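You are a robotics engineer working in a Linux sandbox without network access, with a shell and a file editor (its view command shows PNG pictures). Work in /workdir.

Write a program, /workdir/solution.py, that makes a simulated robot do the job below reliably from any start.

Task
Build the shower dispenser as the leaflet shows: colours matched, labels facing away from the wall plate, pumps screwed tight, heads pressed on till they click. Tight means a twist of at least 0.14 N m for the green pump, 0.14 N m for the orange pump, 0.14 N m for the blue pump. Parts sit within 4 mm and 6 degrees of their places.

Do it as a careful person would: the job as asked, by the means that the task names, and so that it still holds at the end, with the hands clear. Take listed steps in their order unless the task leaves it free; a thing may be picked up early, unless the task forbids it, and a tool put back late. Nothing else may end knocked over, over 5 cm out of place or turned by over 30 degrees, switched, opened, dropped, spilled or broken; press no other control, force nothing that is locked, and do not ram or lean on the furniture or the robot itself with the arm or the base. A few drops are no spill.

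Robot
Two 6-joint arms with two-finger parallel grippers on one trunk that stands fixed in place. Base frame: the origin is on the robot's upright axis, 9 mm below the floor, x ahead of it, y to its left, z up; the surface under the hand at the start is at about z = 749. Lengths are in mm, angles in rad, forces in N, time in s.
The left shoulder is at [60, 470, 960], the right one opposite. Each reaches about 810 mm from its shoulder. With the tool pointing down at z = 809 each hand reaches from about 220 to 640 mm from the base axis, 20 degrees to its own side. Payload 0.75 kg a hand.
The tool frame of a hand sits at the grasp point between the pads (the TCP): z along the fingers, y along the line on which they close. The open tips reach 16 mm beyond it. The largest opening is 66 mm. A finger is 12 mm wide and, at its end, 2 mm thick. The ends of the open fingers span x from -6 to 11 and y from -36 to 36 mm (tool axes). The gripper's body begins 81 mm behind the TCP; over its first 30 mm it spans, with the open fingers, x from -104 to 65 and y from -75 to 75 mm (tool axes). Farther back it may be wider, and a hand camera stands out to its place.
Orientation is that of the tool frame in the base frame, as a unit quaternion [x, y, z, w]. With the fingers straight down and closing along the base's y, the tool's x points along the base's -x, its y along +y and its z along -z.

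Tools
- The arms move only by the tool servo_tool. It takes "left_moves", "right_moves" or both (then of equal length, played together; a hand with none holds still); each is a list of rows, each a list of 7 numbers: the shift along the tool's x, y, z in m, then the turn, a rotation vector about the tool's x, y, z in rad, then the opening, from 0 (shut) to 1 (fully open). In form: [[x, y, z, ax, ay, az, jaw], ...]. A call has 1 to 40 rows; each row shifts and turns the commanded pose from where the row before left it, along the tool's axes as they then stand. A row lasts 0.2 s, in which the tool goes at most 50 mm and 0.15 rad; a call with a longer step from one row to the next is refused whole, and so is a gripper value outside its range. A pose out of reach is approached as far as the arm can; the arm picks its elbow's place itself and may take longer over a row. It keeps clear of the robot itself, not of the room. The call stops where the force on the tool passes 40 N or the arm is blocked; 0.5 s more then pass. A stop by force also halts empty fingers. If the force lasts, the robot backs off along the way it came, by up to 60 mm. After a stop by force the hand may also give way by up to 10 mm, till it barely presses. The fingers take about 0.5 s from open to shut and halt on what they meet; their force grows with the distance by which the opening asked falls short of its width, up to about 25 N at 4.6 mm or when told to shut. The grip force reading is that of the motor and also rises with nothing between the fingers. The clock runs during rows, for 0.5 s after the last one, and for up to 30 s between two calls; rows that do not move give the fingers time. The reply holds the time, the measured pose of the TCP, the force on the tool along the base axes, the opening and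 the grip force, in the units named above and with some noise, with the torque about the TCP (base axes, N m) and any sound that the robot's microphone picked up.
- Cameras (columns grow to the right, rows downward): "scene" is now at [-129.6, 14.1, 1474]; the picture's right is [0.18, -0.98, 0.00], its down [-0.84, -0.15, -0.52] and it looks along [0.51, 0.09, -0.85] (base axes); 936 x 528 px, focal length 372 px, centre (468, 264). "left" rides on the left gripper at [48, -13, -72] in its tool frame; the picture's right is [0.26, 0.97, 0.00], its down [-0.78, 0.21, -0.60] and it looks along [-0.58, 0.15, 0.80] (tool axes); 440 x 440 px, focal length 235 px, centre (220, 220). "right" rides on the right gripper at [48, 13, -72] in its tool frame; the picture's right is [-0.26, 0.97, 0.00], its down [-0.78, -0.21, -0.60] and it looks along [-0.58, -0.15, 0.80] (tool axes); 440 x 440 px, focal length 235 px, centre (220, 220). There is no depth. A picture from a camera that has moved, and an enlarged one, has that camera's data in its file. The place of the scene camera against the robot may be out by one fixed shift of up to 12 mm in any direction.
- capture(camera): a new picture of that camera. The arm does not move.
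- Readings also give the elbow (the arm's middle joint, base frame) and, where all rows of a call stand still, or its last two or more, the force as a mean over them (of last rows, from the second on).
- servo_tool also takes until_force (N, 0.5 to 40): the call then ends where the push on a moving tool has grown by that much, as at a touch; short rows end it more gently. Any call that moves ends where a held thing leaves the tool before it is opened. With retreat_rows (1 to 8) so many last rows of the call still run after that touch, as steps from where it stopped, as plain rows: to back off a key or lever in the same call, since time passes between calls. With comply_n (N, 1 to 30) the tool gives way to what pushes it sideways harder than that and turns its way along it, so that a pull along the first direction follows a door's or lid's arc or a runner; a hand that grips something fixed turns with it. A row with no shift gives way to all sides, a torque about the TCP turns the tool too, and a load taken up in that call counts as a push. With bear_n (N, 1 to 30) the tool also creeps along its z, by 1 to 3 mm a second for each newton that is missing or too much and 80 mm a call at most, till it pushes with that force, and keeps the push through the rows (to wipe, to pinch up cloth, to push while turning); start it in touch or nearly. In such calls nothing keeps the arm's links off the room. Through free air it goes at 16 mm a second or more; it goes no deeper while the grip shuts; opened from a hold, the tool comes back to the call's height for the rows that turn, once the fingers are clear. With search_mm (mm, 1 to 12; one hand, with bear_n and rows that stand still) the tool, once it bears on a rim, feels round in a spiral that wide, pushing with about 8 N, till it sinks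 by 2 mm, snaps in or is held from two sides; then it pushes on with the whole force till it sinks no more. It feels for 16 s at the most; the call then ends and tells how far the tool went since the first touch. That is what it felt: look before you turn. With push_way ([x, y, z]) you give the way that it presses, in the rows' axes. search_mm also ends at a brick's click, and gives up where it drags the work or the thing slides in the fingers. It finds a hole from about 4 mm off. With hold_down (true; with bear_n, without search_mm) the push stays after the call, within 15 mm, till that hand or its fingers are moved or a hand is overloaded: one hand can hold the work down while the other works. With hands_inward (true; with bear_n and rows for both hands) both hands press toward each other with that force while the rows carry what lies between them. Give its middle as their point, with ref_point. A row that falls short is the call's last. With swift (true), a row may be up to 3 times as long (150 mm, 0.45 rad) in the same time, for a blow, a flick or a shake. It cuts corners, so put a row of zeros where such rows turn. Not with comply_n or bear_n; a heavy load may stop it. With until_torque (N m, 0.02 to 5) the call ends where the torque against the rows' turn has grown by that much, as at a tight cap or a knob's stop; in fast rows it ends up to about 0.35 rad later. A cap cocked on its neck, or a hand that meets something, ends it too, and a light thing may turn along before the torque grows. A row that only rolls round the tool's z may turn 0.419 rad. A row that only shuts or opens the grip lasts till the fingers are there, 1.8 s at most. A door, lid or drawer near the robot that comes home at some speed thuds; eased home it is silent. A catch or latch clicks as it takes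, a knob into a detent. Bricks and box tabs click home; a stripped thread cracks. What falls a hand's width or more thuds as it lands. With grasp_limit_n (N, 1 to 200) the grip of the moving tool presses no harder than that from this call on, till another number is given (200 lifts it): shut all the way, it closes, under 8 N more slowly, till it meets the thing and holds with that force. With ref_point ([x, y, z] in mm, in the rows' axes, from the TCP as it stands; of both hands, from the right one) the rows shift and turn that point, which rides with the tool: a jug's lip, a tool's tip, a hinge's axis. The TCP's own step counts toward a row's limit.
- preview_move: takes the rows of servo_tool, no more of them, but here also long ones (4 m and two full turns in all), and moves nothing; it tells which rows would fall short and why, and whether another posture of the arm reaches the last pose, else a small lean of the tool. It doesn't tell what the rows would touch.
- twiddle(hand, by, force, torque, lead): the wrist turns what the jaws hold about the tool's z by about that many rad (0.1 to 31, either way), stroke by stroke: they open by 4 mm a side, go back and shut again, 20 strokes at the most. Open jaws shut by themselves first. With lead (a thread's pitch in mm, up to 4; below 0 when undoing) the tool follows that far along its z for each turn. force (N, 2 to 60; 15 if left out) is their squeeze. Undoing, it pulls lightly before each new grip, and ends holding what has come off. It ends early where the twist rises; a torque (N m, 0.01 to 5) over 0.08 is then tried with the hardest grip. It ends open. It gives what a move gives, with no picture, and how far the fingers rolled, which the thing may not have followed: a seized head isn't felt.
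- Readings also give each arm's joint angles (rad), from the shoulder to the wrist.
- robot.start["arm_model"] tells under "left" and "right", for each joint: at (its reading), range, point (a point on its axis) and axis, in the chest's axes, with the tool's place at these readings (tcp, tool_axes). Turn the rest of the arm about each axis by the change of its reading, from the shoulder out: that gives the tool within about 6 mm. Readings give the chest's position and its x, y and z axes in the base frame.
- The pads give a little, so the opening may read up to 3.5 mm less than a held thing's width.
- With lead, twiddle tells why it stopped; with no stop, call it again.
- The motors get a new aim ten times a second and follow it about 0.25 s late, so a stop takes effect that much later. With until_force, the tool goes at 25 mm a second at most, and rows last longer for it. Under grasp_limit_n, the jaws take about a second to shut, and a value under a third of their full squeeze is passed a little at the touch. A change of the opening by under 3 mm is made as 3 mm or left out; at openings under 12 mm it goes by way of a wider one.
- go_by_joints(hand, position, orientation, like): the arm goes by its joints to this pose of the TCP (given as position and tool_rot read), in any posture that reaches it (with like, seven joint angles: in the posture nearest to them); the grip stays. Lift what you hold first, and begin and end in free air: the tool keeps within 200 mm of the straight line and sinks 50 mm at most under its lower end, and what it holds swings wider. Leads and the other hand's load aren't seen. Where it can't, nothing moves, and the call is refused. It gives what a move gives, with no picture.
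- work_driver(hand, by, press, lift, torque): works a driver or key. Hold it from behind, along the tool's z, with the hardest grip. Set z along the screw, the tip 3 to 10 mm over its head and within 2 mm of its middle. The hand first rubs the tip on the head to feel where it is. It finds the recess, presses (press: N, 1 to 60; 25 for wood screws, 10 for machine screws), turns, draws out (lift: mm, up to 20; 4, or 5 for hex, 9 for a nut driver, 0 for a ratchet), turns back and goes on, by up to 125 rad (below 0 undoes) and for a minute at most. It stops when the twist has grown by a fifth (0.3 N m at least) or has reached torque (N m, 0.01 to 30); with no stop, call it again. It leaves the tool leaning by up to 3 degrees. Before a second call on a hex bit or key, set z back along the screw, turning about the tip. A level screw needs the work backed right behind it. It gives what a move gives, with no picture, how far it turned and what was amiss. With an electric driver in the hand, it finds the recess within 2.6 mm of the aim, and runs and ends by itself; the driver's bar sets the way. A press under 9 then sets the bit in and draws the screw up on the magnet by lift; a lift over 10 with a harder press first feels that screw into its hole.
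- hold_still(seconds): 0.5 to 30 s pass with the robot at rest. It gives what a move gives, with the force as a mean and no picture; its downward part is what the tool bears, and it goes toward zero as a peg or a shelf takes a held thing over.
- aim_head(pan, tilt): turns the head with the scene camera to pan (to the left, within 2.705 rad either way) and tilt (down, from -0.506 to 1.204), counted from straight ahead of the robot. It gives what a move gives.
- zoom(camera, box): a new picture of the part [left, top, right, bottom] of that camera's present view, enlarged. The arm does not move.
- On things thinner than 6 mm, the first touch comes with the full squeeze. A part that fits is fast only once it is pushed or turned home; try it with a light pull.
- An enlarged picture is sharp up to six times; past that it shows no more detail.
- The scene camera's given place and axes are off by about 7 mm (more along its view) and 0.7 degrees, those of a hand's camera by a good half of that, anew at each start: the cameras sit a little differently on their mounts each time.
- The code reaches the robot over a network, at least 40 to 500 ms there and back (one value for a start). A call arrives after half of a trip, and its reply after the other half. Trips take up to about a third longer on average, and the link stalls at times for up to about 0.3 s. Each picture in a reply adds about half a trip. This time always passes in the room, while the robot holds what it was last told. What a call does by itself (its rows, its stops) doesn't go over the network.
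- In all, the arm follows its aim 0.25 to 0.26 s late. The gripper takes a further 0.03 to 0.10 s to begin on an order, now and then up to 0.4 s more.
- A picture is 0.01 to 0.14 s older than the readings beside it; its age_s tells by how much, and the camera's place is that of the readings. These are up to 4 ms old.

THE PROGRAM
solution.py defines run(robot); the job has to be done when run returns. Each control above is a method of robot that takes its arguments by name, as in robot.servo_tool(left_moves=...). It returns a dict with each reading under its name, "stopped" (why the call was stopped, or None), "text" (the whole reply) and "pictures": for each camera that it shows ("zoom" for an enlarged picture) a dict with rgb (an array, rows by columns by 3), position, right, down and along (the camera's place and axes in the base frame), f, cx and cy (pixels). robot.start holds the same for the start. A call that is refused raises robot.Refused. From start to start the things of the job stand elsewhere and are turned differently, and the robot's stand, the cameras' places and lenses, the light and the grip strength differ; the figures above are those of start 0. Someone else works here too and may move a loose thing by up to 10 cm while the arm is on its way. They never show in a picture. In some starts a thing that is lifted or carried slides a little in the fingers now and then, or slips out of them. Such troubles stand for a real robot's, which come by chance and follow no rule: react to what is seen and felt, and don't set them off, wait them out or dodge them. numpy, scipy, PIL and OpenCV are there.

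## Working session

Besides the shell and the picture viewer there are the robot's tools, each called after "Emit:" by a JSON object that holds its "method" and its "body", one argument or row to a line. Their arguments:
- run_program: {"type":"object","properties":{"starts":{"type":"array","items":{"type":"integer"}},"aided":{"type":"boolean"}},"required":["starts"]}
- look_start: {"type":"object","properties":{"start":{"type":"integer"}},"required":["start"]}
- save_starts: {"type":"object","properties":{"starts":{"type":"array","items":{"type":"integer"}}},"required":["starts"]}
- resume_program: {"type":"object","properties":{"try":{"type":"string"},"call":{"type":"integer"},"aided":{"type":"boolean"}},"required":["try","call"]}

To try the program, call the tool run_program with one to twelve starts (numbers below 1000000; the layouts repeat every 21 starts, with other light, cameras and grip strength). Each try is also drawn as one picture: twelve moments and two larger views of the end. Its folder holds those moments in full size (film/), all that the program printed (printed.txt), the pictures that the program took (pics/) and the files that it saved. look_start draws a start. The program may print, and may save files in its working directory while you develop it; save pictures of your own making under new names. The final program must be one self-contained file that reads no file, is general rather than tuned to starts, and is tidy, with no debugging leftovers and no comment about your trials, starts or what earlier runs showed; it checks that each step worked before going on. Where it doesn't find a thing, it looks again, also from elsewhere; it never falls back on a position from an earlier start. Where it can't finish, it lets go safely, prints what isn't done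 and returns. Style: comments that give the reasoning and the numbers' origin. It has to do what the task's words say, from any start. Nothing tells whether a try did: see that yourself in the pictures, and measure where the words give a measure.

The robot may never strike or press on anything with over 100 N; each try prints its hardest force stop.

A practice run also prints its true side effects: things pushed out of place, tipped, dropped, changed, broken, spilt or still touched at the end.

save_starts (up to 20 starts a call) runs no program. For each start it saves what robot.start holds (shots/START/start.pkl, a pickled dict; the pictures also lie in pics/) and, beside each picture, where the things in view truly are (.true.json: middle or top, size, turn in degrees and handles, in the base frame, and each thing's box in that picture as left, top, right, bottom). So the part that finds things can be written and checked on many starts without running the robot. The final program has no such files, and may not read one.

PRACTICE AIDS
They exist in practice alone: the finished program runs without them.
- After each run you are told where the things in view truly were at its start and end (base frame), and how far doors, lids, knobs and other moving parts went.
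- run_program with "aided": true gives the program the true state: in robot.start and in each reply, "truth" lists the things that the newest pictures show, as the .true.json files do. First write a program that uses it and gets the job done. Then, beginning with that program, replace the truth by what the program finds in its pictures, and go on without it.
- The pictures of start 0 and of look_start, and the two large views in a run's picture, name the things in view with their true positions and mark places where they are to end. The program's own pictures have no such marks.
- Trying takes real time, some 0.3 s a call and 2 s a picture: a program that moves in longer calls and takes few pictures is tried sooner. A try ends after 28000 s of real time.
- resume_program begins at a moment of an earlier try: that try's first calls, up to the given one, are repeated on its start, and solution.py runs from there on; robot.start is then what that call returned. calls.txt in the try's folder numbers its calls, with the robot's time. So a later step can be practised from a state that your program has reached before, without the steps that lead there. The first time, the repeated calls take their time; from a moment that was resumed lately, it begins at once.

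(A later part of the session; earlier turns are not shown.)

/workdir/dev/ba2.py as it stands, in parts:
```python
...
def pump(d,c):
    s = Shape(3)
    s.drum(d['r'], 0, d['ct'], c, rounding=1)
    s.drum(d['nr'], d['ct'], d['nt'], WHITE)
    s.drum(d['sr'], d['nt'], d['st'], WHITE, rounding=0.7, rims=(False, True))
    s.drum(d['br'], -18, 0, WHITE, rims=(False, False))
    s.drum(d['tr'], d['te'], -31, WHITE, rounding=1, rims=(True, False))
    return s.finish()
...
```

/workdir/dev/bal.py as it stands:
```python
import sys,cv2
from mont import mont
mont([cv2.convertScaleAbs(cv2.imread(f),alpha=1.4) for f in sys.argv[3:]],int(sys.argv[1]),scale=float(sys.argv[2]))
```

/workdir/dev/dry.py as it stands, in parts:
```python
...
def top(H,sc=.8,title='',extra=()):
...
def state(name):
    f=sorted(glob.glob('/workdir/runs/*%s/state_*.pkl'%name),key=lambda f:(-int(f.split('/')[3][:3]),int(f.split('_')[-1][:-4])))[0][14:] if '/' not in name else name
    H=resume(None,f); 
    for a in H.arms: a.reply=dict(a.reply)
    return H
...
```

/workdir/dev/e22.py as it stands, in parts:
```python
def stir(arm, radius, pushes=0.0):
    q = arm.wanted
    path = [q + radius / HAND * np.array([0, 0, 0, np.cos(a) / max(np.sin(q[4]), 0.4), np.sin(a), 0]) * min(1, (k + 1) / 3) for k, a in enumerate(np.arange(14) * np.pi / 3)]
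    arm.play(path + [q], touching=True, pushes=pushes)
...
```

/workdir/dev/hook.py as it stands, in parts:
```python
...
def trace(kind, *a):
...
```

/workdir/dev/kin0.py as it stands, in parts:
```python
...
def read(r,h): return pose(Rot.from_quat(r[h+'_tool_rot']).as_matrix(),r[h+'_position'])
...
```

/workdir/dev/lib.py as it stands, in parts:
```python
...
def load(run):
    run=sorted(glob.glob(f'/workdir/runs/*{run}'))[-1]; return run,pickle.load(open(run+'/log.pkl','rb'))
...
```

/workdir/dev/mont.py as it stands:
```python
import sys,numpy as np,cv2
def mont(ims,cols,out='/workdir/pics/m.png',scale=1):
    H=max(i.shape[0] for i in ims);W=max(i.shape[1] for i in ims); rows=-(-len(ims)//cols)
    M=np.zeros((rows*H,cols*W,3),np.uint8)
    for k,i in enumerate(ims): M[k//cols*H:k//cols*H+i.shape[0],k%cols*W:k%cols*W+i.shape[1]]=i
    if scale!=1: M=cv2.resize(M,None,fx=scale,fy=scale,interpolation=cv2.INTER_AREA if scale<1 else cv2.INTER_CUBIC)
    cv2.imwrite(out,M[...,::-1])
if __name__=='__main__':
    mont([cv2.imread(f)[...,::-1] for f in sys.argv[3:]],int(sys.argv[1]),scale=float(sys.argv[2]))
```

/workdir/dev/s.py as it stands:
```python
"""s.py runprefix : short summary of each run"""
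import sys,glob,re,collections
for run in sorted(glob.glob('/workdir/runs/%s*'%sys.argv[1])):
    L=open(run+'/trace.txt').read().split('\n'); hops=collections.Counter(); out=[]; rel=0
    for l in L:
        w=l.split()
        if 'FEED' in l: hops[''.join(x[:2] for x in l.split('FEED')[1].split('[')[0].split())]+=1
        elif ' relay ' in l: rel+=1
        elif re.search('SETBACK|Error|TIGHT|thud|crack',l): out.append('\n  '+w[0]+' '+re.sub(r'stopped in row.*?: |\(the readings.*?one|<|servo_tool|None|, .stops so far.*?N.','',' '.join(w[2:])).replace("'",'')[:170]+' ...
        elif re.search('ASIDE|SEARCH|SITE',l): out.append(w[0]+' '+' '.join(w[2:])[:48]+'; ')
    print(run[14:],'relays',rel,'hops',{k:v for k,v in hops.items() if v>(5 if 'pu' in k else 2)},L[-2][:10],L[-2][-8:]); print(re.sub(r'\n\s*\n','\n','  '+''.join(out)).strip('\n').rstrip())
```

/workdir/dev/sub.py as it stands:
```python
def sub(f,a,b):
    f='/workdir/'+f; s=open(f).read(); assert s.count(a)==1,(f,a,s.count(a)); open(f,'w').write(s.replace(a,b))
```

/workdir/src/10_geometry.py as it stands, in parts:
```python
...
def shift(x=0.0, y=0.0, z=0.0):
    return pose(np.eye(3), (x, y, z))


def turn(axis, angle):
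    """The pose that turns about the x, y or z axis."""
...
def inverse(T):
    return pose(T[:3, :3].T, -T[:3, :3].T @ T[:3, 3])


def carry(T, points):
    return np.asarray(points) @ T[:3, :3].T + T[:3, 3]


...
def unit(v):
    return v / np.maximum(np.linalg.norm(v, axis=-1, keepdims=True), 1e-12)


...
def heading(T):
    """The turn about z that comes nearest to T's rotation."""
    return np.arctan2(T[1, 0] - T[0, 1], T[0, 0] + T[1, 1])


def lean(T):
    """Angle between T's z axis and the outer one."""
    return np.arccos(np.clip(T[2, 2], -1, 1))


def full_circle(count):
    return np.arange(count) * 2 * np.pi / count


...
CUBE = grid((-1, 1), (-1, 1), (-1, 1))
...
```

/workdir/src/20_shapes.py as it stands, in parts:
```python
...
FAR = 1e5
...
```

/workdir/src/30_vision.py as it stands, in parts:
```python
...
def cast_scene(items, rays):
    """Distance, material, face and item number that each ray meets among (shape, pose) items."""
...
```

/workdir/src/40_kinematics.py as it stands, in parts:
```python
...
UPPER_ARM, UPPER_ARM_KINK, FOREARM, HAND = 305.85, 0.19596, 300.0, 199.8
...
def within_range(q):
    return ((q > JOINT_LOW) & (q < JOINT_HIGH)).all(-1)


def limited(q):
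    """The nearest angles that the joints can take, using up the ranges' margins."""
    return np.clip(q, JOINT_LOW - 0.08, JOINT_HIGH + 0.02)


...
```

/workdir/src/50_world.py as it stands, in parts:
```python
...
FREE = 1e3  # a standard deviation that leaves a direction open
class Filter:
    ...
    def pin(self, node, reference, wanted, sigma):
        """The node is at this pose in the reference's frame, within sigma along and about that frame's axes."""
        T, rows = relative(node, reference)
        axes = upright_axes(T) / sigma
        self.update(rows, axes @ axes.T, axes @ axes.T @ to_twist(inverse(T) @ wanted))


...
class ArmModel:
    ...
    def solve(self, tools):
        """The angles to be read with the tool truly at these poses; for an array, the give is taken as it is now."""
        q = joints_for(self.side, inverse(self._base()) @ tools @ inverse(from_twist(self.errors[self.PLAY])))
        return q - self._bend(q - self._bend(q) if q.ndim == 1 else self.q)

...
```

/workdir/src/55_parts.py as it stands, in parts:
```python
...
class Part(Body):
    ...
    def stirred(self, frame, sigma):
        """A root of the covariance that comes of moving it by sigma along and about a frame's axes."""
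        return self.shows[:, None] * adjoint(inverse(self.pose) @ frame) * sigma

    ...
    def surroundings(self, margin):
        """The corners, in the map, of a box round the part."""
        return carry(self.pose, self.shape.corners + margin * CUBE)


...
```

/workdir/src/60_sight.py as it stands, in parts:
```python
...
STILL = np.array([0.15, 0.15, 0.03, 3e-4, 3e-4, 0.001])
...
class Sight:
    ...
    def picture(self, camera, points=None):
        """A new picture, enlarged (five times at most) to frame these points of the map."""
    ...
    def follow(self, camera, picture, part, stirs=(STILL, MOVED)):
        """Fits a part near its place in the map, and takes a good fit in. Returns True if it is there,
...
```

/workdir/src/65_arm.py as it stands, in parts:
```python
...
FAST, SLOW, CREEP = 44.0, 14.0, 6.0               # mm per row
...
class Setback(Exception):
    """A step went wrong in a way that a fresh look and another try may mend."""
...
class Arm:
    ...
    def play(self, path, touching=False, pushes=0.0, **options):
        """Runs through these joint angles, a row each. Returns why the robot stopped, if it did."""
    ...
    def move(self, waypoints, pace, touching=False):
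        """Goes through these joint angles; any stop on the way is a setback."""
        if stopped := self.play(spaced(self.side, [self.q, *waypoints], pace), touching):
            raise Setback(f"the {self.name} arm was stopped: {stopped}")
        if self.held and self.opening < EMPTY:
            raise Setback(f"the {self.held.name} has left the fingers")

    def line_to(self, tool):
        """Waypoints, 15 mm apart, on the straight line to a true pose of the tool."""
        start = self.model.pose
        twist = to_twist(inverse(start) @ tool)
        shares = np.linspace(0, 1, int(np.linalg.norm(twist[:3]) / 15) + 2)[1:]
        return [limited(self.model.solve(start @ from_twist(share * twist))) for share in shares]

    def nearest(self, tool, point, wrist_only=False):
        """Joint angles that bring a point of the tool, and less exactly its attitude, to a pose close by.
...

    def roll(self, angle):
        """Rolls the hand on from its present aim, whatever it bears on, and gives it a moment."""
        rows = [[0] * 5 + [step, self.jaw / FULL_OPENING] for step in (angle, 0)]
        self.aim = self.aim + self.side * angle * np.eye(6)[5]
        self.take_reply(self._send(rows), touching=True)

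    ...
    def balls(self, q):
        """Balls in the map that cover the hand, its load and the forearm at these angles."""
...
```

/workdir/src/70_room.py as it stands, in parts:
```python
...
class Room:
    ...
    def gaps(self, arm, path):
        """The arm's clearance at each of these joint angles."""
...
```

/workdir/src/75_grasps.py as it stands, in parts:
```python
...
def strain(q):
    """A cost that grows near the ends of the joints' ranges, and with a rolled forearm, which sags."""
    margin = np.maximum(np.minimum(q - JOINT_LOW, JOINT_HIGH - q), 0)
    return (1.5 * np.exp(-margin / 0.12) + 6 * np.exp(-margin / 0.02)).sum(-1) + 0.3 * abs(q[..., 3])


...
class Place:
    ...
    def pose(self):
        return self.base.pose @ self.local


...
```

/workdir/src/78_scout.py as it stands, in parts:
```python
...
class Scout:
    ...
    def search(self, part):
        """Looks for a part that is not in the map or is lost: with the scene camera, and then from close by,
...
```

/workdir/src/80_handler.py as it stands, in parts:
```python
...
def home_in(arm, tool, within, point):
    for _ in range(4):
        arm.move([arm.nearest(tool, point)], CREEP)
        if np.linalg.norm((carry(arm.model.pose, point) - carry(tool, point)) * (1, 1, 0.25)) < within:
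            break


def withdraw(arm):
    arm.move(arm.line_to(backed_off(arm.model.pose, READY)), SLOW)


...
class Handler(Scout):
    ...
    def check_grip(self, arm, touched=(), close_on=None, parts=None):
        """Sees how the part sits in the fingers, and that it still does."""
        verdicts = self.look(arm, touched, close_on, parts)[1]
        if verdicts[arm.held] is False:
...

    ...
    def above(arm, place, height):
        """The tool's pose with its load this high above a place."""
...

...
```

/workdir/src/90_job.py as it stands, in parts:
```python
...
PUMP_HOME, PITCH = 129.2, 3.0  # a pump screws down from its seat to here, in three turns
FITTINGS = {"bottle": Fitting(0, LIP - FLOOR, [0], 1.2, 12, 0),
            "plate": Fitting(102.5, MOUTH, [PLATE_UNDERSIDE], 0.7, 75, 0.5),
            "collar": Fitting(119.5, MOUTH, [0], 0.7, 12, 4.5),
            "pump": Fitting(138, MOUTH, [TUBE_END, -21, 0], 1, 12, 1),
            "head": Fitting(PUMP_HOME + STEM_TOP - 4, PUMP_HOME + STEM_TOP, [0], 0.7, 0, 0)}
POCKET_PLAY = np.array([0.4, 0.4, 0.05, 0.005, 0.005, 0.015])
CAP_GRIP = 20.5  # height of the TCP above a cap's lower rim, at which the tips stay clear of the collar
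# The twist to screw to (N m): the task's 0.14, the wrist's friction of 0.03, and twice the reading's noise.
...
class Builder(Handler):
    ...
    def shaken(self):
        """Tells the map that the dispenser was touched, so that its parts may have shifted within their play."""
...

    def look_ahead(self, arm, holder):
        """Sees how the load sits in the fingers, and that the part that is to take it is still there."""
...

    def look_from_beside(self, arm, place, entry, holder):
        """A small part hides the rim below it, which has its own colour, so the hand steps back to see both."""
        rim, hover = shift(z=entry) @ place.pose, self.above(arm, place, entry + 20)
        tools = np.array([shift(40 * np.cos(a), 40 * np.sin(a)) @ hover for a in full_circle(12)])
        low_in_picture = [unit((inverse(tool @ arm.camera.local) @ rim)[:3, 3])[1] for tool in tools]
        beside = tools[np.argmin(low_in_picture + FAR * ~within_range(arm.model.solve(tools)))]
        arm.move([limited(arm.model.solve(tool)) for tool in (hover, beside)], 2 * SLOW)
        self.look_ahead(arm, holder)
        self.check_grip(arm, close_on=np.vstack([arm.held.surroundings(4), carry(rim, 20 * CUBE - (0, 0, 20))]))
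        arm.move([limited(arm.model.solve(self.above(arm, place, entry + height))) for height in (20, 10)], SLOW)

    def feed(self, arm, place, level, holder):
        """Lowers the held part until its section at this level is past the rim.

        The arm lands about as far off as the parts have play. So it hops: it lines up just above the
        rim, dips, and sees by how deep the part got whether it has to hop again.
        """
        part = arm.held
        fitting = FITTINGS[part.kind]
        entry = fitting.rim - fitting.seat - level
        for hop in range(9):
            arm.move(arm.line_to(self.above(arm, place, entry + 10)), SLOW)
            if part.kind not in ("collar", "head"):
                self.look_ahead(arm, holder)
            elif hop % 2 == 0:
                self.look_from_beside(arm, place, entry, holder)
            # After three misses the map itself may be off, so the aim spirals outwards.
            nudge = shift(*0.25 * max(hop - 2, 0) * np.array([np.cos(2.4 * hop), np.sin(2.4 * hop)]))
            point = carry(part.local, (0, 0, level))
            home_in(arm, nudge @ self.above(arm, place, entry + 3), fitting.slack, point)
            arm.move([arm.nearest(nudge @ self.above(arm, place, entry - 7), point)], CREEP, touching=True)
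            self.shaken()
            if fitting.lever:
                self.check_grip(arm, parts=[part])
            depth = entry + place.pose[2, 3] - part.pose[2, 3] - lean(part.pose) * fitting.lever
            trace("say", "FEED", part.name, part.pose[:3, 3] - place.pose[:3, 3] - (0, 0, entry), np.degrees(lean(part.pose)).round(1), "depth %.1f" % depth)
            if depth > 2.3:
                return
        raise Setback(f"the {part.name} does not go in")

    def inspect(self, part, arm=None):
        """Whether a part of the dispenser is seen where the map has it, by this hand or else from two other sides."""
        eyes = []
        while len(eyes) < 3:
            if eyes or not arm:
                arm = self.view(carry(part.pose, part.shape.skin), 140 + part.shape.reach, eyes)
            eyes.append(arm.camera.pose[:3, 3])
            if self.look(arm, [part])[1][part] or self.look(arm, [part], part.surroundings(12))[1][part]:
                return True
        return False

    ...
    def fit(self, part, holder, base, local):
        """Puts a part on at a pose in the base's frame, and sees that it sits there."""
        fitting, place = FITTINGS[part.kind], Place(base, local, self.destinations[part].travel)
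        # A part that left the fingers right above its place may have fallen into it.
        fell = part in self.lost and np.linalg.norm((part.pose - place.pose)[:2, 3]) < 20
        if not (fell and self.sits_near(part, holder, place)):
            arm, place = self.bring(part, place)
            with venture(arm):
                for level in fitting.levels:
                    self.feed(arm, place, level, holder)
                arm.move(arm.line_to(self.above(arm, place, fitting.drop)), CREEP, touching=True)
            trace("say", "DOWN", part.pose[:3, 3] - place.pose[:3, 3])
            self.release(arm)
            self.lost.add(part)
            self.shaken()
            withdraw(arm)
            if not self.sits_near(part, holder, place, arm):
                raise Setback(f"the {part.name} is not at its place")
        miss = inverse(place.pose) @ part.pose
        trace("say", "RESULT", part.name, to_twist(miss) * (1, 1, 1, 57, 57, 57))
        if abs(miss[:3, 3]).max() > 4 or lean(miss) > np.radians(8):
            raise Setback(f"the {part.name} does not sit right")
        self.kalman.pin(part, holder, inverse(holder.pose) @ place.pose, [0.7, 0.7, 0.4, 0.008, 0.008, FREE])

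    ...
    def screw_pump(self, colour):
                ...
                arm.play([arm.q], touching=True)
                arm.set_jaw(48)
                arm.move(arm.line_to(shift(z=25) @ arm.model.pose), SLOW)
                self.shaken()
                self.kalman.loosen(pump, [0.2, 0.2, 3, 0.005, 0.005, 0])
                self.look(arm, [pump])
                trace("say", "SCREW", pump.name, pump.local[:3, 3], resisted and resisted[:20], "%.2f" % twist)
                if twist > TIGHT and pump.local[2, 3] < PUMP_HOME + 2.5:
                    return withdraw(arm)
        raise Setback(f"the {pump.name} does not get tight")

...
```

```bash
cd /workdir/dev && python3 - <<'E'
from sub import sub
sub('src/65_arm.py','''    def roll(self, angle):''','''    def stir(self, q, radius):
        """Swings the fingertips twice round a small circle with the wrist, while the arm aims at q."""
        angles = np.arange(15) * np.pi / 3
        swing = radius / HAND * np.interp(angles, angles[[0, 2, -2, -1]], (0.3, 1, 1, 0))
        path = np.tile(q, (len(angles), 1))
        path[:, 3:5] += np.c_[swing * np.cos(angles) / max(np.sin(q[4]), 0.4), swing * np.sin(angles)]
        if stopped := self.play(path, touching=True):
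            raise Setback(f"the {self.name} arm was stopped: {stopped}")

    def roll(self, angle):''')
s=open('/workdir/src/90_job.py').read()
a=s.index('    def look_from_beside'); b=s.index('    def inspect')
s=s[:a]+'''    def look_from_beside(self, arm, place, entry, holder):
        """A small part hides the rim below it, which has its own colour, so the hand steps back to see both."""
        rim, hover, part = shift(z=entry) @ place.pose, self.above(arm, place, entry + 20), arm.held

        def drawback(tool):
            eye = inverse(tool @ arm.camera.local)
            rays = unit(carry(eye @ rim, 5 * CUBE))
            hidden = cast_scene([(part.shape, eye @ tool @ part.local)], rays)[0] < FAR
            return hidden.mean() + rays[:, 1].mean() + FAR * ~within_range(arm.model.solve(tool))

        beside = min((shift(40 * np.cos(a), 40 * np.sin(a)) @ hover for a in full_circle(24)), key=drawback)
        arm.move([limited(arm.model.solve(tool)) for tool in (hover, beside)], 2 * SLOW)
        self.look_ahead(arm, holder)
        self.check_grip(arm, close_on=np.vstack([part.surroundings(4), carry(rim, 20 * CUBE - (0, 0, 20))]))
        arm.move([limited(arm.model.solve(self.above(arm, place, entry + height))) for height in (20, 10)], SLOW)

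    def dip(self, arm, place, level, nudge):
        """Lines the held part up just above the rim and bears down lightly. Returns whether it went in.

        Friction holds a part on the rim's chamfer, so one that stays up is stirred.
        """
        part = arm.held
        fitting = FITTINGS[part.kind]
        entry, point = fitting.rim - fitting.seat - level, carry(part.local, (0, 0, level))
        home_in(arm, nudge @ self.above(arm, place, entry + 3), fitting.slack, point)
        q = arm.nearest(nudge @ self.above(arm, place, entry - 7), point)
        arm.move([q], CREEP, touching=True)
        self.shaken()
        for radius in (0, 1.5, 3):
            if radius:
                arm.stir(q, radius)
            if fitting.lever:
                self.check_grip(arm, parts=[part])
            depth = entry + place.pose[2, 3] - part.pose[2, 3] - lean(part.pose) * fitting.lever
            trace("say", "STIR" if radius else "FEED", part.name, part.pose[:3, 3] - place.pose[:3, 3] - (0, 0, entry), np.degrees(lean(part.pose)).round(1), "depth %.1f" % depth, level, "elbow %.2f" % arm.q[2])
            if depth > 2.3:
                return True
        return False

    def feed(self, arm, place, level, holder):
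        """Lowers the held part until its section at this level is past the rim. The arm lands about as far
        off as the parts have play, so it may have to hop up and dip again."""
        part = arm.held
        entry = FITTINGS[part.kind].rim - FITTINGS[part.kind].seat - level
        for hop in range(7):
            small = part.kind in ("collar", "head")
            arm.move(arm.line_to(self.above(arm, place, entry + (16 if small else 10))), SLOW)
            if hop and part.kind == "head":
                # A head that is on after all clings to its stem, and has now lifted the pump with it.
                if self.sight.follow(arm.camera, self.sight.picture(arm.camera), holder, [STILL]) is False:
                    return
            if small:
                self.look_from_beside(arm, place, entry, holder)
            else:
                self.look_ahead(arm, holder)
            # After two misses the map itself may be off, so the aim spirals outwards.
            if self.dip(arm, place, level, shift(*0.4 * max(hop - 1, 0) * turn("z", 2.4 * hop)[:3, 0])):
                return
        raise Setback(f"the {part.name} does not go in")

'''+s[b:]
open('/workdir/src/90_job.py','w').write(s)
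sub('src/90_job.py','''                    return withdraw(arm)
''','''                    self.kalman.pin(pump, pump.holder, shift(z=PUMP_HOME) @ turn("z", heading(pump.local)), SEATED)
                    return withdraw(arm)
''')
sub('src/90_job.py','''@ place.pose, [0.7, 0.7, 0.4, 0.008, 0.008, FREE])''','''@ place.pose, SEATED)''')
sub('src/90_job.py','''CAP_GRIP =''','''SEATED = np.array([0.7, 0.7, 0.4, 0.008, 0.008, FREE])  # the play of a part that is seen to sit
CAP_GRIP =''')
sub('src/75_grasps.py','''    """A cost that grows near the ends of the joints' ranges, and with a rolled forearm, which sags."""''','''    """A cost that grows near the ends of the joints' ranges, with a rolled forearm, which sags, and with
    a stretched arm, which lands less exactly."""''')
sub('src/75_grasps.py','''    return (1.5 * np.exp(-margin / 0.12) + 6 * np.exp(-margin / 0.02)).sum(-1) + 0.3 * abs(q[..., 3])''','''    return ((1.5 * np.exp(-margin / 0.12) + 6 * np.exp(-margin / 0.02)).sum(-1)
            + 0.3 * abs(q[..., 3]) + 4 * np.exp(-margin[..., 2] / 0.2))''')
E
cat > hops.py <<'E'
import sys,glob,re,collections
for pre in sys.argv[1:]:
  for run in sorted(glob.glob('/workdir/runs/%s*'%pre)):
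    o='';last=None
    for l in open(run+'/trace.txt'):
        m=re.search(r'(FEED|STIR) (.*?) \[.*depth (\S+) (\S+) elbow (\S+)',l)
        if m:
            k=''.join(w[0] for w in m[2].split())
            if k!=last: o+=' %s(%s)'%(k,m[5][:3]); last=k
            o+=('d' if m[1]=='FEED' else 's').upper() if float(m[3])>2.3 else ('d' if m[1]=='FEED' else 's')
    print(run[14:],o)
E
cd ..; python3 dev/build.py
```

```text
2681 lines
```

Emit:
{"method": "run_program", "body": {
  "starts": [2,12,14,17],
  "aided": true
}}

```text
start 2: the program ran to its end; ended at 1298 s after 686 calls; force stops 3, the hardest at 42 N; side effects: none; picture: runs/045_start2/film.png
truly, at the start (base frame, mm): dispenser bracket middle [583.0, 32.0, 773.0], turned -101.0 degrees; shampoo bottle middle [419.0, 307.0, 811.0], turned -10.0 degrees; green collar middle [247.0, 452.0, 743.0], turned 160.0 degrees; conditioner bottle middle [541.0, 396.0, 811.0], turned 35.0 degrees; orange collar middle [322.0, 119.0, 743.0], turned 164.0 degrees; body wash bottle middle [585.0, 225.0, 811.0], turned 30.0 degrees; blue collar middle [481.0, 104.0, 743.0], turned -23.0 degrees; neck plate middle [449.0, -84.0, 746.0], turned -108.0 degrees; green pump middle [395.0, -123.0, 758.0], turned 79.0 degrees; green pump head middle [424.0, 230.0, 747.0], turned 155.0 degrees; orange pump middle [398.0, -247.0, 750.0], turned 16.0 degrees; orange pump head middle [604.0, -178.0, 747.0], turned -12.0 degrees; blue pump middle [592.0, -312.0, 750.0], turned 97.0 degrees; blue pump head middle [402.0, -356.0, 747.0], turned 12.0 degrees
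truly, at the end (base frame, mm): dispenser bracket middle [512.0, 221.0, 770.0], turned -113.0 degrees; shampoo bottle middle [590.0, 270.0, 768.0], turned -112.0 degrees; conditioner bottle middle [562.0, 201.0, 768.0], turned -112.0 degrees; body wash bottle middle [533.0, 131.0, 768.0], turned -112.0 degrees; neck plate middle [598.0, 187.0, 766.0], turned -112.0 degrees; green pump middle [609.0, 262.0, 766.0], turned -102.0 degrees; orange pump middle [581.0, 193.0, 766.0], turned -111.0 degrees; blue pump middle [552.0, 123.0, 766.0], turned -111.0 degrees; blue pump head middle [402.0, -356.0, 747.0], turned 12.0 degrees
Trying to stand the bracket within reach: the orange collar has moved
Trying to press the green head on: the left arm was stopped: stopped in row 12 (left hand): the force on the tool passed its limit at 42 N (the readings are from after the stop); the commanded pose is now the measured one
Trying to press the green head on: the left arm was stopped: stopped in row 6 (left hand): the force on the tool passed its limit at 40 N (the readings are from after the stop); the commanded pose is now the measured one
Trying to press the green head on: the green head is not where it was
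Trying to press the green head on: the left arm was stopped: stopped in row 3 (left hand): the force on the tool passed its limit at 41 N (the readings are from after the stop); the commanded pose is now the measured one
Trying to press the green head on: the green head is not where it was
Trying to press the green head on: no grasp takes the green head to its place
Trying to press the green head on: no grasp takes the green head to its place
Not done: press the green head on, press the orange head on, press the blue head on

start 12: the program ran to its end; ended at 1337 s after 824 calls; force stops 0; side effects: none; picture: runs/045_start12/film.png
truly, at the start (base frame, mm): dispenser bracket middle [394.0, -108.0, 783.0], turned 67.0 degrees; shampoo bottle middle [391.0, 265.0, 820.0], turned -160.0 degrees; green collar middle [272.0, -9.0, 752.0], turned -71.0 degrees; conditioner bottle middle [517.0, 200.0, 820.0], turned 155.0 degrees; orange collar middle [601.0, 355.0, 752.0], turned -54.0 degrees; body wash bottle middle [431.0, 358.0, 820.0], turned 133.0 degrees; blue collar middle [632.0, 267.0, 752.0], turned 5.0 degrees; neck plate middle [555.0, -110.0, 756.0], turned 82.0 degrees; green pump middle [516.0, -198.0, 767.0], turned 169.0 degrees; green pump head middle [574.0, -412.0, 757.0], turned 117.0 degrees; orange pump middle [316.0, -469.0, 760.0], turned 144.0 degrees; orange pump head middle [284.0, -128.0, 757.0], turned -87.0 degrees; blue pump middle [271.0, -178.0, 760.0], turned -179.0 degrees; blue pump head middle [264.0, -217.0, 756.0], turned 139.0 degrees
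truly, at the end (base frame, mm): dispenser bracket middle [413.0, 118.0, 783.0], turned 44.0 degrees; shampoo bottle middle [360.0, 65.0, 824.0], turned 42.0 degrees; green collar middle [360.0, 64.0, 875.0], turned -60.0 degrees; conditioner bottle middle [414.0, 116.0, 824.0], turned 44.0 degrees; orange collar middle [414.0, 116.0, 875.0], turned -59.0 degrees; body wash bottle middle [468.0, 168.0, 824.0], turned 43.0 degrees; blue collar middle [468.0, 168.0, 875.0], turned -18.0 degrees; neck plate middle [415.0, 117.0, 863.0], turned 43.0 degrees; green pump middle [360.0, 65.0, 845.0], turned -48.0 degrees; green pump head middle [368.0, 57.0, 921.0], turned 43.0 degrees; orange pump middle [414.0, 116.0, 845.0], turned -86.0 degrees; orange pump head middle [422.0, 108.0, 921.0], turned 44.0 degrees; blue pump middle [468.0, 168.0, 845.0], turned 76.0 degrees; blue pump head middle [476.0, 160.0, 921.0], turned 44.0 degrees
Trying to put the blue pump in: the left arm was stopped: stopped in row 5 (left hand): the held thing left the tool; the commanded pose is now the measured one
Trying to put the blue pump in: the blue pump has left the fingers
The dispenser is built.

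start 14: the program ran to its end; ended at 1985 s after 1068 calls; force stops 10, the hardest at 49 N; side effects: none; picture: runs/045_start14/film.png
truly, at the start (base frame, mm): dispenser bracket middle [549.0, -133.0, 771.0], turned -80.0 degrees; shampoo bottle middle [712.0, 101.0, 809.0], turned -23.0 degrees; green collar middle [534.0, 96.0, 741.0], turned -74.0 degrees; conditioner bottle middle [599.0, 262.0, 809.0], turned -12.0 degrees; orange collar middle [421.0, 27.0, 741.0], turned -21.0 degrees; body wash bottle middle [632.0, -78.0, 809.0], turned -135.0 degrees; blue collar middle [306.0, 160.0, 741.0], turned -61.0 degrees; neck plate middle [396.0, -140.0, 744.0], turned -78.0 degrees; green pump middle [672.0, -182.0, 748.0], turned -83.0 degrees; green pump head middle [588.0, -318.0, 745.0], turned -153.0 degrees; orange pump middle [382.0, -196.0, 769.0], turned -144.0 degrees; orange pump head middle [479.0, -391.0, 745.0], turned 14.0 degrees; blue pump middle [479.0, -189.0, 759.0], turned 15.0 degrees; blue pump head middle [436.0, -293.0, 745.0], turned 49.0 degrees
truly, at the end (base frame, mm): dispenser bracket middle [408.0, 246.0, 771.0], turned -41.0 degrees; shampoo bottle middle [351.0, 294.0, 813.0], turned -41.0 degrees; green collar middle [351.0, 293.0, 864.0], turned 29.0 degrees; conditioner bottle middle [408.0, 244.0, 813.0], turned -42.0 degrees; orange collar middle [408.0, 243.0, 864.0], turned -41.0 degrees; body wash bottle middle [464.0, 194.0, 813.0], turned -42.0 degrees; blue collar middle [464.0, 194.0, 864.0], turned -155.0 degrees; neck plate middle [408.0, 243.0, 851.0], turned 139.0 degrees; green pump middle [351.0, 294.0, 833.0], turned 107.0 degrees; green pump head middle [344.0, 285.0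, 909.0], turned -42.0 degrees; orange pump middle [408.0, 244.0, 833.0], turned 55.0 degrees; orange pump head middle [400.0, 236.0, 909.0], turned -41.0 degrees; blue pump middle [464.0, 194.0, 833.0], turned 75.0 degrees; blue pump head middle [456.0, 186.0, 909.0], turned -41.0 degrees
Trying to stand the bracket within reach: the left arm was stopped: stopped in row 4 (left hand): the force on the tool passed its limit at 40 N (the readings are from after the stop); the commanded pose is now the measured one
Trying to stand the bracket within reach: the left arm was stopped: stopped in row 4 (left hand): the force on the tool passed its limit at 40 N (the readings are from after the stop); the commanded pose is now the measured one
Trying to stand the bracket within reach: the left arm was stopped: stopped in row 3 (left hand): the force on the tool passed its limit at 40 N (the readings are from after the stop); the commanded pose is now the measured one
Trying to stand the bracket within reach: the left arm was stopped: stopped in row 4 (left hand): the force on the tool passed its limit at 40 N (the readings are from after the stop); the commanded pose is now the measured one
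Trying to stand the bracket within reach: the left arm was stopped: stopped in row 4 (left hand): the force on the tool passed its limit at 40 N (the readings are from after the stop); the commanded pose is now the measured one
Trying to put the green bottle in: the green bottle has left the fingers
Trying to put the neck plate on: the orange pump is not where it was
The dispenser is built.

start 17: the program ran to its end; ended at 1720 s after 802 calls; force stops 0; side effects: none; picture: runs/045_start17/film.png
truly, at the start (base frame, mm): dispenser bracket middle [486.0, -96.0, 771.0], turned -103.0 degrees; shampoo bottle middle [513.0, 324.0, 809.0], turned 175.0 degrees; green collar middle [382.0, 284.0, 741.0], turned 150.0 degrees; conditioner bottle middle [620.0, 340.0, 809.0], turned 162.0 degrees; orange collar middle [391.0, 196.0, 741.0], turned -19.0 degrees; body wash bottle middle [688.0, 168.0, 809.0], turned 159.0 degrees; blue collar middle [507.0, 213.0, 741.0], turned 87.0 degrees; neck plate middle [400.0, -10.0, 744.0], turned 92.0 degrees; green pump middle [261.0, -298.0, 748.0], turned 174.0 degrees; green pump head middle [532.0, -208.0, 745.0], turned 86.0 degrees; orange pump middle [581.0, -24.0, 748.0], turned 59.0 degrees; orange pump head middle [271.0, -470.0, 745.0], turned 44.0 degrees; blue pump middle [267.0, -156.0, 748.0], turned 172.0 degrees; blue pump head middle [583.0, -238.0, 745.0], turned -3.0 degrees
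truly, at the end (base frame, mm): dispenser bracket middle [395.0, -197.0, 771.0], turned 73.0 degrees; shampoo bottle middle [375.0, -269.0, 813.0], turned 73.0 degrees; green collar middle [375.0, -268.0, 864.0], turned 27.0 degrees; conditioner bottle middle [396.0, -197.0, 813.0], turned 73.0 degrees; orange collar middle [396.0, -196.0, 864.0], turned 164.0 degrees; body wash bottle middle [418.0, -125.0, 813.0], turned 73.0 degrees; blue collar middle [418.0, -126.0, 864.0], turned 126.0 degrees; neck plate middle [396.0, -196.0, 851.0], turned 73.0 degrees; green pump middle [375.0, -269.0, 833.0], turned 146.0 degrees; green pump head middle [386.0, -272.0, 909.0], turned 75.0 degrees; orange pump middle [396.0, -197.0, 833.0], turned 139.0 degrees; orange pump head middle [407.0, -200.0, 909.0], turned 73.0 degrees; blue pump middle [418.0, -125.0, 833.0], turned 153.0 degrees; blue pump head middle [429.0, -128.0, 909.0], turned 74.0 degrees
Trying to put the orange collar on: the orange collar has moved
Trying to put the orange collar on: the orange collar is not where it was
The dispenser is built.
```

```bash
cd /workdir && python3 dev/s.py 045; python3 dev/hops.py 045
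```

```text
045_start12 relays 7 hops {} 824  1337   cpu 129
  33 SITE 9.10336136713405 [420. 120.] 45.0; 33 ASIDE orange bottle; 167 ASIDE green pump; 
  395 SETBACK the left arm was stopped: the held thing left the tool; the commanded pose is now the measured one [fit_pump, fit, bring, carry_on, travel, move]
  415 SETBACK the blue pump has left the fingers [fit_pump, fit, bring, pick, __exit__, venture, move]
045_start14 relays 17 hops {'grpu': 6} 1068  1985  cpu 169
  33 SITE 13.277778430375818 [400. 240.] -30.00000000; 33 ASIDE blue pump; 91 ASIDE green collar; 
  122 SETBACK the left arm was stopped: the force on the tool passed its limit at 40 N  [place_bracket, bring, carry_on, travel, move]
  135 SITE 4.900089054137197 [400. 260.] -30.000000000; 
  148 SETBACK the left arm was stopped: the force on the tool passed its limit at 40 N  [place_bracket, bring, carry_on, travel, move]
  161 SITE 4.928224852598753 [400. 260.] -30.000000000; 164 ASIDE orange collar; 
  196 SETBACK the left arm was stopped: the force on the tool passed its limit at 40 N  [place_bracket, bring, carry_on, travel, move]
  209 SITE 5.10523296815522 [400. 260.] -30.0000000000; 
  221 SETBACK the left arm was stopped: the force on the tool passed its limit at 40 N  [place_bracket, bring, carry_on, travel, move]
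  234 SITE 4.946835343636245 [400. 240.] -30.000000000; 
  245 SETBACK the left arm was stopped: the force on the tool passed its limit at 40 N  [place_bracket, bring, carry_on, travel, move]
  258 SITE 5.042243476641038 [400. 260.] -30.000000000; 
  293 SETBACK the green bottle has left the fingers [fit_bottle, fit, bring, pick, __exit__, venture, move]
  410 ASIDE orange pump; 
  413 SETBACK the orange pump is not where it was [fit_plate, fit, bring, pick, make_room, put_aside, pick, confirm]
  413 ASIDE orange pump;
045_start17 relays 6 hops {} 802  1720  y cpu 93
  33 SITE 9.043379356756503 [ 400. -200.] 75.0; 33 ASIDE plate; 
  298 SETBACK the orange collar has moved [fit_collar, fit, bring, pick, grip]
  305 SETBACK the orange collar is not where it was [fit_collar, fit, bring, pick, confirm]
045_start2 relays 4 hops {} 686  1298   cpu 129
  87 SITE 11.92384835659702 [340. 120.] -90.000000000; 87 ASIDE orange collar; 
  94 SETBACK the orange collar has moved [place_bracket, put_aside, pick, grip]
  94 SITE 11.924169853320151 [340. 120.] -90.00000000; 94 ASIDE orange collar; 216 ASIDE green pump; 
  641 SETBACK the left arm was stopped: the force on the tool passed its limit at 42 N  [fit_head, fit, bring, pick, travel, move]
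  642 SETBACK the left arm was stopped: the force on the tool passed its limit at 40 N  [fit_head, fit, bring, pick, travel, move]
  645 SETBACK the green head is not where it was [fit_head, fit, bring, pick, confirm]
  652 SEARCH green head [500. 333.8 747.1]; 
  658 SETBACK the left arm was stopped: the force on the tool passed its limit at 41 N  [fit_head, fit, bring, pick, grip, settle, move]
  659    [heard: thud]
  661 SETBACK the green head is not where it was [fit_head, fit, bring, pick, confirm]
  668 SEARCH green head [631.2 277.5 747.1]; 680 SEARCH green head [597.5 281.2 747.1]; 
  682 SETBACK no grasp takes the green head to its place [fit_head, fit, bring, pick, choose_grasp, cheapest]
  685 SETBACK no grasp takes the green head to its place [fit_head, fit, bring, pick, choose_grasp, cheapest]
045_start12  gb(1.2)dS ob(1.3)D bb(1.2)D p(0.8)dS gc(1.3)D oc(1.3)D bc(1.6)D gp(1.0)DDdssD op(0.9)DDD bp(1.3)DDD gh(0.8)D oh(1.6)dS bh(1.5)D
045_start14  gb(2.1)D ob(1.8)D bb(1.4)D p(1.1)D gc(1.9)D oc(1.7)dssD bc(1.6)D gp(1.9)DDdssdssdssD op(1.5)DDD bp(1.4)DDD gh(2.0)D oh(1.7)D bh(1.3)D
045_start17  gb(1.7)D ob(1.4)D bb(1.0)D p(1.9)D gc(1.8)D oc(1.8)D bc(0.9)dS gp(2.1)DDD op(1.5)DDD bp(1.3)DDD gh(1.8)D oh(1.4)dsS bh(1.1)dS
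045_start2  gb(1.8)D ob(1.6)D bb(1.0)D p(1.2)dssD gc(1.8)D oc(1.7)D bc(1.4)D gp(0.7)dSDD op(1.1)DDD bp(1.2)DDdssdssD
```

```bash
cd /workdir && awk '$1>=638 && $1<=646' runs/045_start2/trace.txt | cut -c1-190; grep "plan green head" runs/045_start2/trace.txt | cut -c1-150; ls runs/045_start2/state*| tr '\n' ' '; cd dev; cat > t2.py <<'E'
from dry import *
import glob
f=[x for x in sorted(glob.glob('/workdir/runs/045_start2/state_*')) if int(x[-7:-4])<=640][-1]
H=state(f[14:]); print(f)
L=pickle.load(open('/workdir/runs/045_start2/log.pkl','rb'))['log']
ex=[]
for n,k,r in L[639:642]:
    q=np.delete(r['left_joint angles'],2); print(n,len(k.get('left_moves',[])),q.round(2),r['left_position'],r['left_ft_force'],r.get('want'), H.room.gaps(H.arms[0],[q]))
    ex.append(H.arms[0].balls(q)[:,:3])
mont([top(H,.8,'2',ex[:2])],1)
E
python3 t2.py
```

```text
638  1198     mv l   [353.  29. 930.] miss [ 2.  -3.1 11.3] [  1 -17  -8  -2  -5   4] F [ 2 -2 -7] op 47.9
639  1198   look l br:0.07!13 pl:0.11 pl:0.06 opu:0.00 opu:0.48!25 oco:0.00 oco:0.36!25 bpu:0.74 bpu:0.76 LOST ['pl']
639  1198   SCREW blue pump [ -0.6   0.2 130.1] stopped in row 18 (l 0.26
640  1202     mv l   [ 352.   30. 1005.] miss [0.1 0.8 0.1] [-1 -3  5  0 -2 -3] F [-10  17  -6] op 47.9
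640  1202 STAGE screw the blue pump tight cpu 92
640  1202  plan green head left w 22 at [428.4 224.5 752.9] tilt 30 q [0.4 0.8 1.5 0.4 1.2 0.8] cost 0.7
641  1205    < servo_tool stopped in row 12 (left hand): the force on the tool passed its limit at 42 N (the readings are from after the stop); the commanded pose is now the measured one ['s
641  1205     mv l   [416. 136. 893.] miss [-23.1 -97.   71.7] [ 220  -78 -151  -36   56 -169] F [-4  3 -3] op 65.9
641  1205 SETBACK the left arm was stopped: stopped in row 12 (left hand): the force on the tool passed its limit at 42 N (the readings are from after the stop); the commanded pose is now th
641  1205 STAGE setback cpu 92
641  1205  plan green head left w 22 at [428.4 224.5 752.9] tilt 30 q [0.4 0.8 1.5 0.4 1.2 0.8] cost 0.6
642  1207    < servo_tool stopped in row 6 (left hand): the force on the tool passed its limit at 40 N (the readings are from after the stop); the commanded pose is now the measured one ['st
642  1207     mv l   [429. 178. 864.] miss [-10.3 -55.4  42.7] [ 89 -59 -45  78  14 -89] F [-1 -1  2] op 65.9
642  1207 SETBACK the left arm was stopped: stopped in row 6 (left hand): the force on the tool passed its limit at 40 N (the readings are from after the stop); the commanded pose is now the
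642  1207 STAGE setback cpu 92
642  1207  plan green head left w 22 at [428.4 224.5 752.9] tilt 30 q [0.4 0.8 1.5 0.4 1.2 0.8] cost 0.5
643  1208    < servo_tool None ['stops so far: 2, the hardest at 42 N']
643  1208     mv l   [432. 185. 864.] miss [ -7.4 -48.2  42. ] [ 73 -68 -27  78   1 -86] F [  8 -17  34] op 65.9
644  1208   look l br:0.02 br:0.09!23 pl:0.04 pl:0.03!27 gco:0.00 gco:0.14!27 ghe:0.00 ghe:0.00 LOST ['br', 'pl', 'gco', 'ghe']
645  1208   look l ghe:0.00 ghe:0.00 LOST ['ghe']
645  1208 SETBACK the green head is not where it was ['fit_head', 'fit', 'bring', 'pick', 'confirm']
645  1208 STAGE setback cpu 94
646  1215    < servo_tool None ['stops so far: 2, the hardest at 42 N']
646  1215     mv l   [ 276.  642. 1091.] miss [-24.5   0.4  31.3] [  48  -72  -30 -140   90  150] F [8 6 3] op 65.9
640  1202  plan green head left w 22 at [428.4 224.5 752.9] tilt 30 q [0.4 0.8 1.5 0.4 1.2 0.8] cost 0.7
641  1205  plan green head left w 22 at [428.4 224.5 752.9] tilt 30 q [0.4 0.8 1.5 0.4 1.2 0.8] cost 0.6
642  1207  plan green head left w 22 at [428.4 224.5 752.9] tilt 30 q [0.4 0.8 1.5 0.4 1.2 0.8] cost 0.5
654  1229  plan green head left w 22 at [525.7 358.7 753.6] tilt 0 q [ 0.3  0.7  1.6 -0.1  0.8  0.4] cost 0.2
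656  1232  plan green head left w 22 at [530.5 356.5 753.6] tilt 0 q [ 0.3  0.7  1.5 -0.1  0.9  0.3] cost 0.3
658  1236  plan green head left w 22 at [530.5 356.5 753.6] tilt 0 q [ 0.3  0.7  1.5 -0.1  0.9  0.3] cost 0.1
runs/045_start2/state_033.pkl runs/045_start2/state_087.pkl runs/045_start2/state_094.pkl runs/045_start2/state_134.pkl runs/045_start2/state_163.pkl runs/045_start2/state_188.pkl runs/045_start2/state_216.pkl runs/045_start2/state_267.pkl runs/045_start2/state_292.pkl runs/045_start2/state_318.pkl runs/045_start2/state_344.pkl runs/045_start2/state_381.pkl runs/045_start2/state_421.pkl runs/045_start2/state_476.pkl runs/045_start2/state_534.pkl runs/045_start2/state_587.pkl runs/045_start2/state_640.pkl runs/045_start2/state_641.pkl runs/045_start2/state_642.pkl runs/045_start2/state_645.pkl runs/045_start2/state_658.pkl runs/045_start2/state_661.pkl runs/045_start2/state_682.pkl runs/045_start2/state_685.pkl runs/045_start2/state_686.pkl /workdir/runs/045_start2/state_640.pkl
servo_tool 7 [ 1.   0.6  0.9 -0.1  1.6  0.5] [352.4, 30.3, 1004.1] [-10.0, 16.7, -5.8] [ 1.   0.6  0.9 -0.1  1.6  0.5] [30.]
servo_tool 14 [0.6 0.6 1.3 0.3 1.4 0.7] [416.6, 136.1, 893.6] [-4.4, 3.2, -2.8] [0.4 0.7 1.4 0.4 1.3 0.9] [29.2]
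servo_tool 6 [0.5 0.6 1.4 0.5 1.4 0.8] [429.2, 177.7, 864.3] [-1.0, -0.6, 1.9] [0.4 0.7 1.4 0.4 1.3 0.9] [24.]
```

View /workdir/pics/m.png

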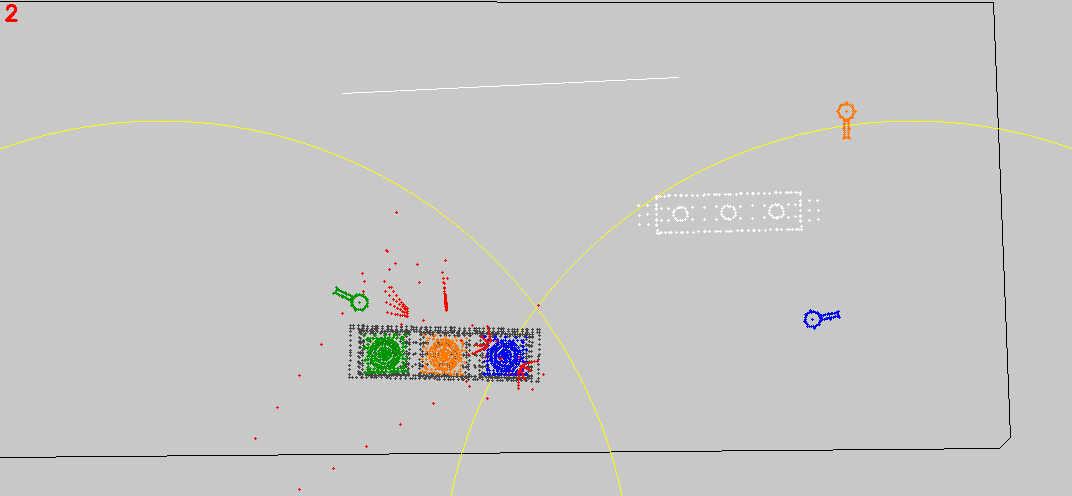

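```bash
cd /workdir && awk '$1>=476 && $1<=639' runs/045_start2/trace.txt | grep -E "SCREW|TWIST|look" | cut -c1-150 | tail -32; python3 dev/bal.py 4 1 $(ls runs/045_start2/bal/*.png | awk -F/ '$4+0>=600 && $4+0<=644' | tail -4)
```

```text
489   834   SCREW green pump [  0.4   0.3 135.5] None 0.00
502   869   look l br:0.33 br:0.30 pl:0.80 opu:0.58 gco:0.64 oco:0.47 ghe:0.81 gpu:0.77 gpu:0.76
502   869   SCREW green pump [  0.3   0.3 132.8] None 0.00
512   899   look l br:0.31 br:0.34 pl:0.81 opu:0.53 gco:0.62 oco:0.49 ghe:0.83 gpu:0.76 gpu:0.76
512   899   SCREW green pump [  0.    0.3 130.7] None 0.00
523   924   TWIST 0.04 -0.05 -0.0
526   928   TWIST 0.15 0.1 0.05
529   932   TWIST 0.38 0.28 0.22
533   935   look l br:0.61 pl:0.71 opu:0.76 gco:0.81 oco:0.72 gpu:0.77 gpu:0.78
533   935   SCREW green pump [ -0.2   0.2 129.6] stopped in row 12 (l 0.29
536   942   look l br:0.61 pl:0.80 gpu:0.78 bpu:0.66 gco:0.82 oco:0.70 bco:0.44 ghe:0.82 opu:0.74 opu:0.74
546   968   look l br:0.36 br:0.34 pl:0.76 bpu:0.69 oco:0.62 bco:0.72 ghe:0.80 opu:0.76 opu:0.75
546   968   SCREW orange pump [  0.8   0.  135.9] None 0.00
556  1000   look l br:0.34 br:0.33 pl:0.76 bpu:0.63 oco:0.62 bco:0.69 ghe:0.81 opu:0.75 opu:0.75
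556  1000   SCREW orange pump [  0.8   0.1 133. ] None 0.00
566  1033   look l br:0.34 br:0.33 pl:0.78 bpu:0.55 oco:0.58 bco:0.69 ghe:0.79 opu:0.76 opu:0.76
566  1033   SCREW orange pump [  0.9   0.2 130.2] None 0.00
579  1062   TWIST 0.08 0.05 0.02
582  1066   TWIST 0.3 0.3 0.32
586  1070   look l br:0.51!49 br:0.61 pl:0.74 gpu:0.81 bpu:0.76 gco:0.81 oco:0.81 bco:0.66 opu:0.81
586  1070   SCREW orange pump [  0.9   0.  129.2] stopped in row 15 (l 0.31
589  1077   look l br:0.75 pl:0.66 gpu:0.71 opu:0.73 gco:0.61 oco:0.81 bco:0.77 bpu:0.79 bpu:0.79
598  1102   look l br:0.36 br:0.37 pl:0.79 bco:0.66 ghe:0.83 bpu:0.76 bpu:0.76
598  1102   SCREW blue pump [ -0.6   0.2 135.6] None 0.00
608  1131   look l br:0.33 br:0.33 pl:0.82 bco:0.72 ghe:0.83 bpu:0.80 bpu:0.80
608  1131   SCREW blue pump [ -0.6   0.2 132.8] None 0.00
619  1160   look l br:0.36 br:0.40 pl:0.82 bco:0.71 ghe:0.78 bpu:0.80 bpu:0.79
619  1160   SCREW blue pump [ -0.6   0.2 130.1] None 0.00
632  1190   TWIST 0.08 0.04 0.01
635  1194   TWIST 0.31 0.22 0.24
639  1198   look l br:0.07!13 pl:0.11 pl:0.06 opu:0.00 opu:0.48!25 oco:0.00 oco:0.36!25 bpu:0.74 bpu:0.76 LOST ['pl']
639  1198   SCREW blue pump [ -0.6   0.2 130.1] stopped in row 18 (l 0.26
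```

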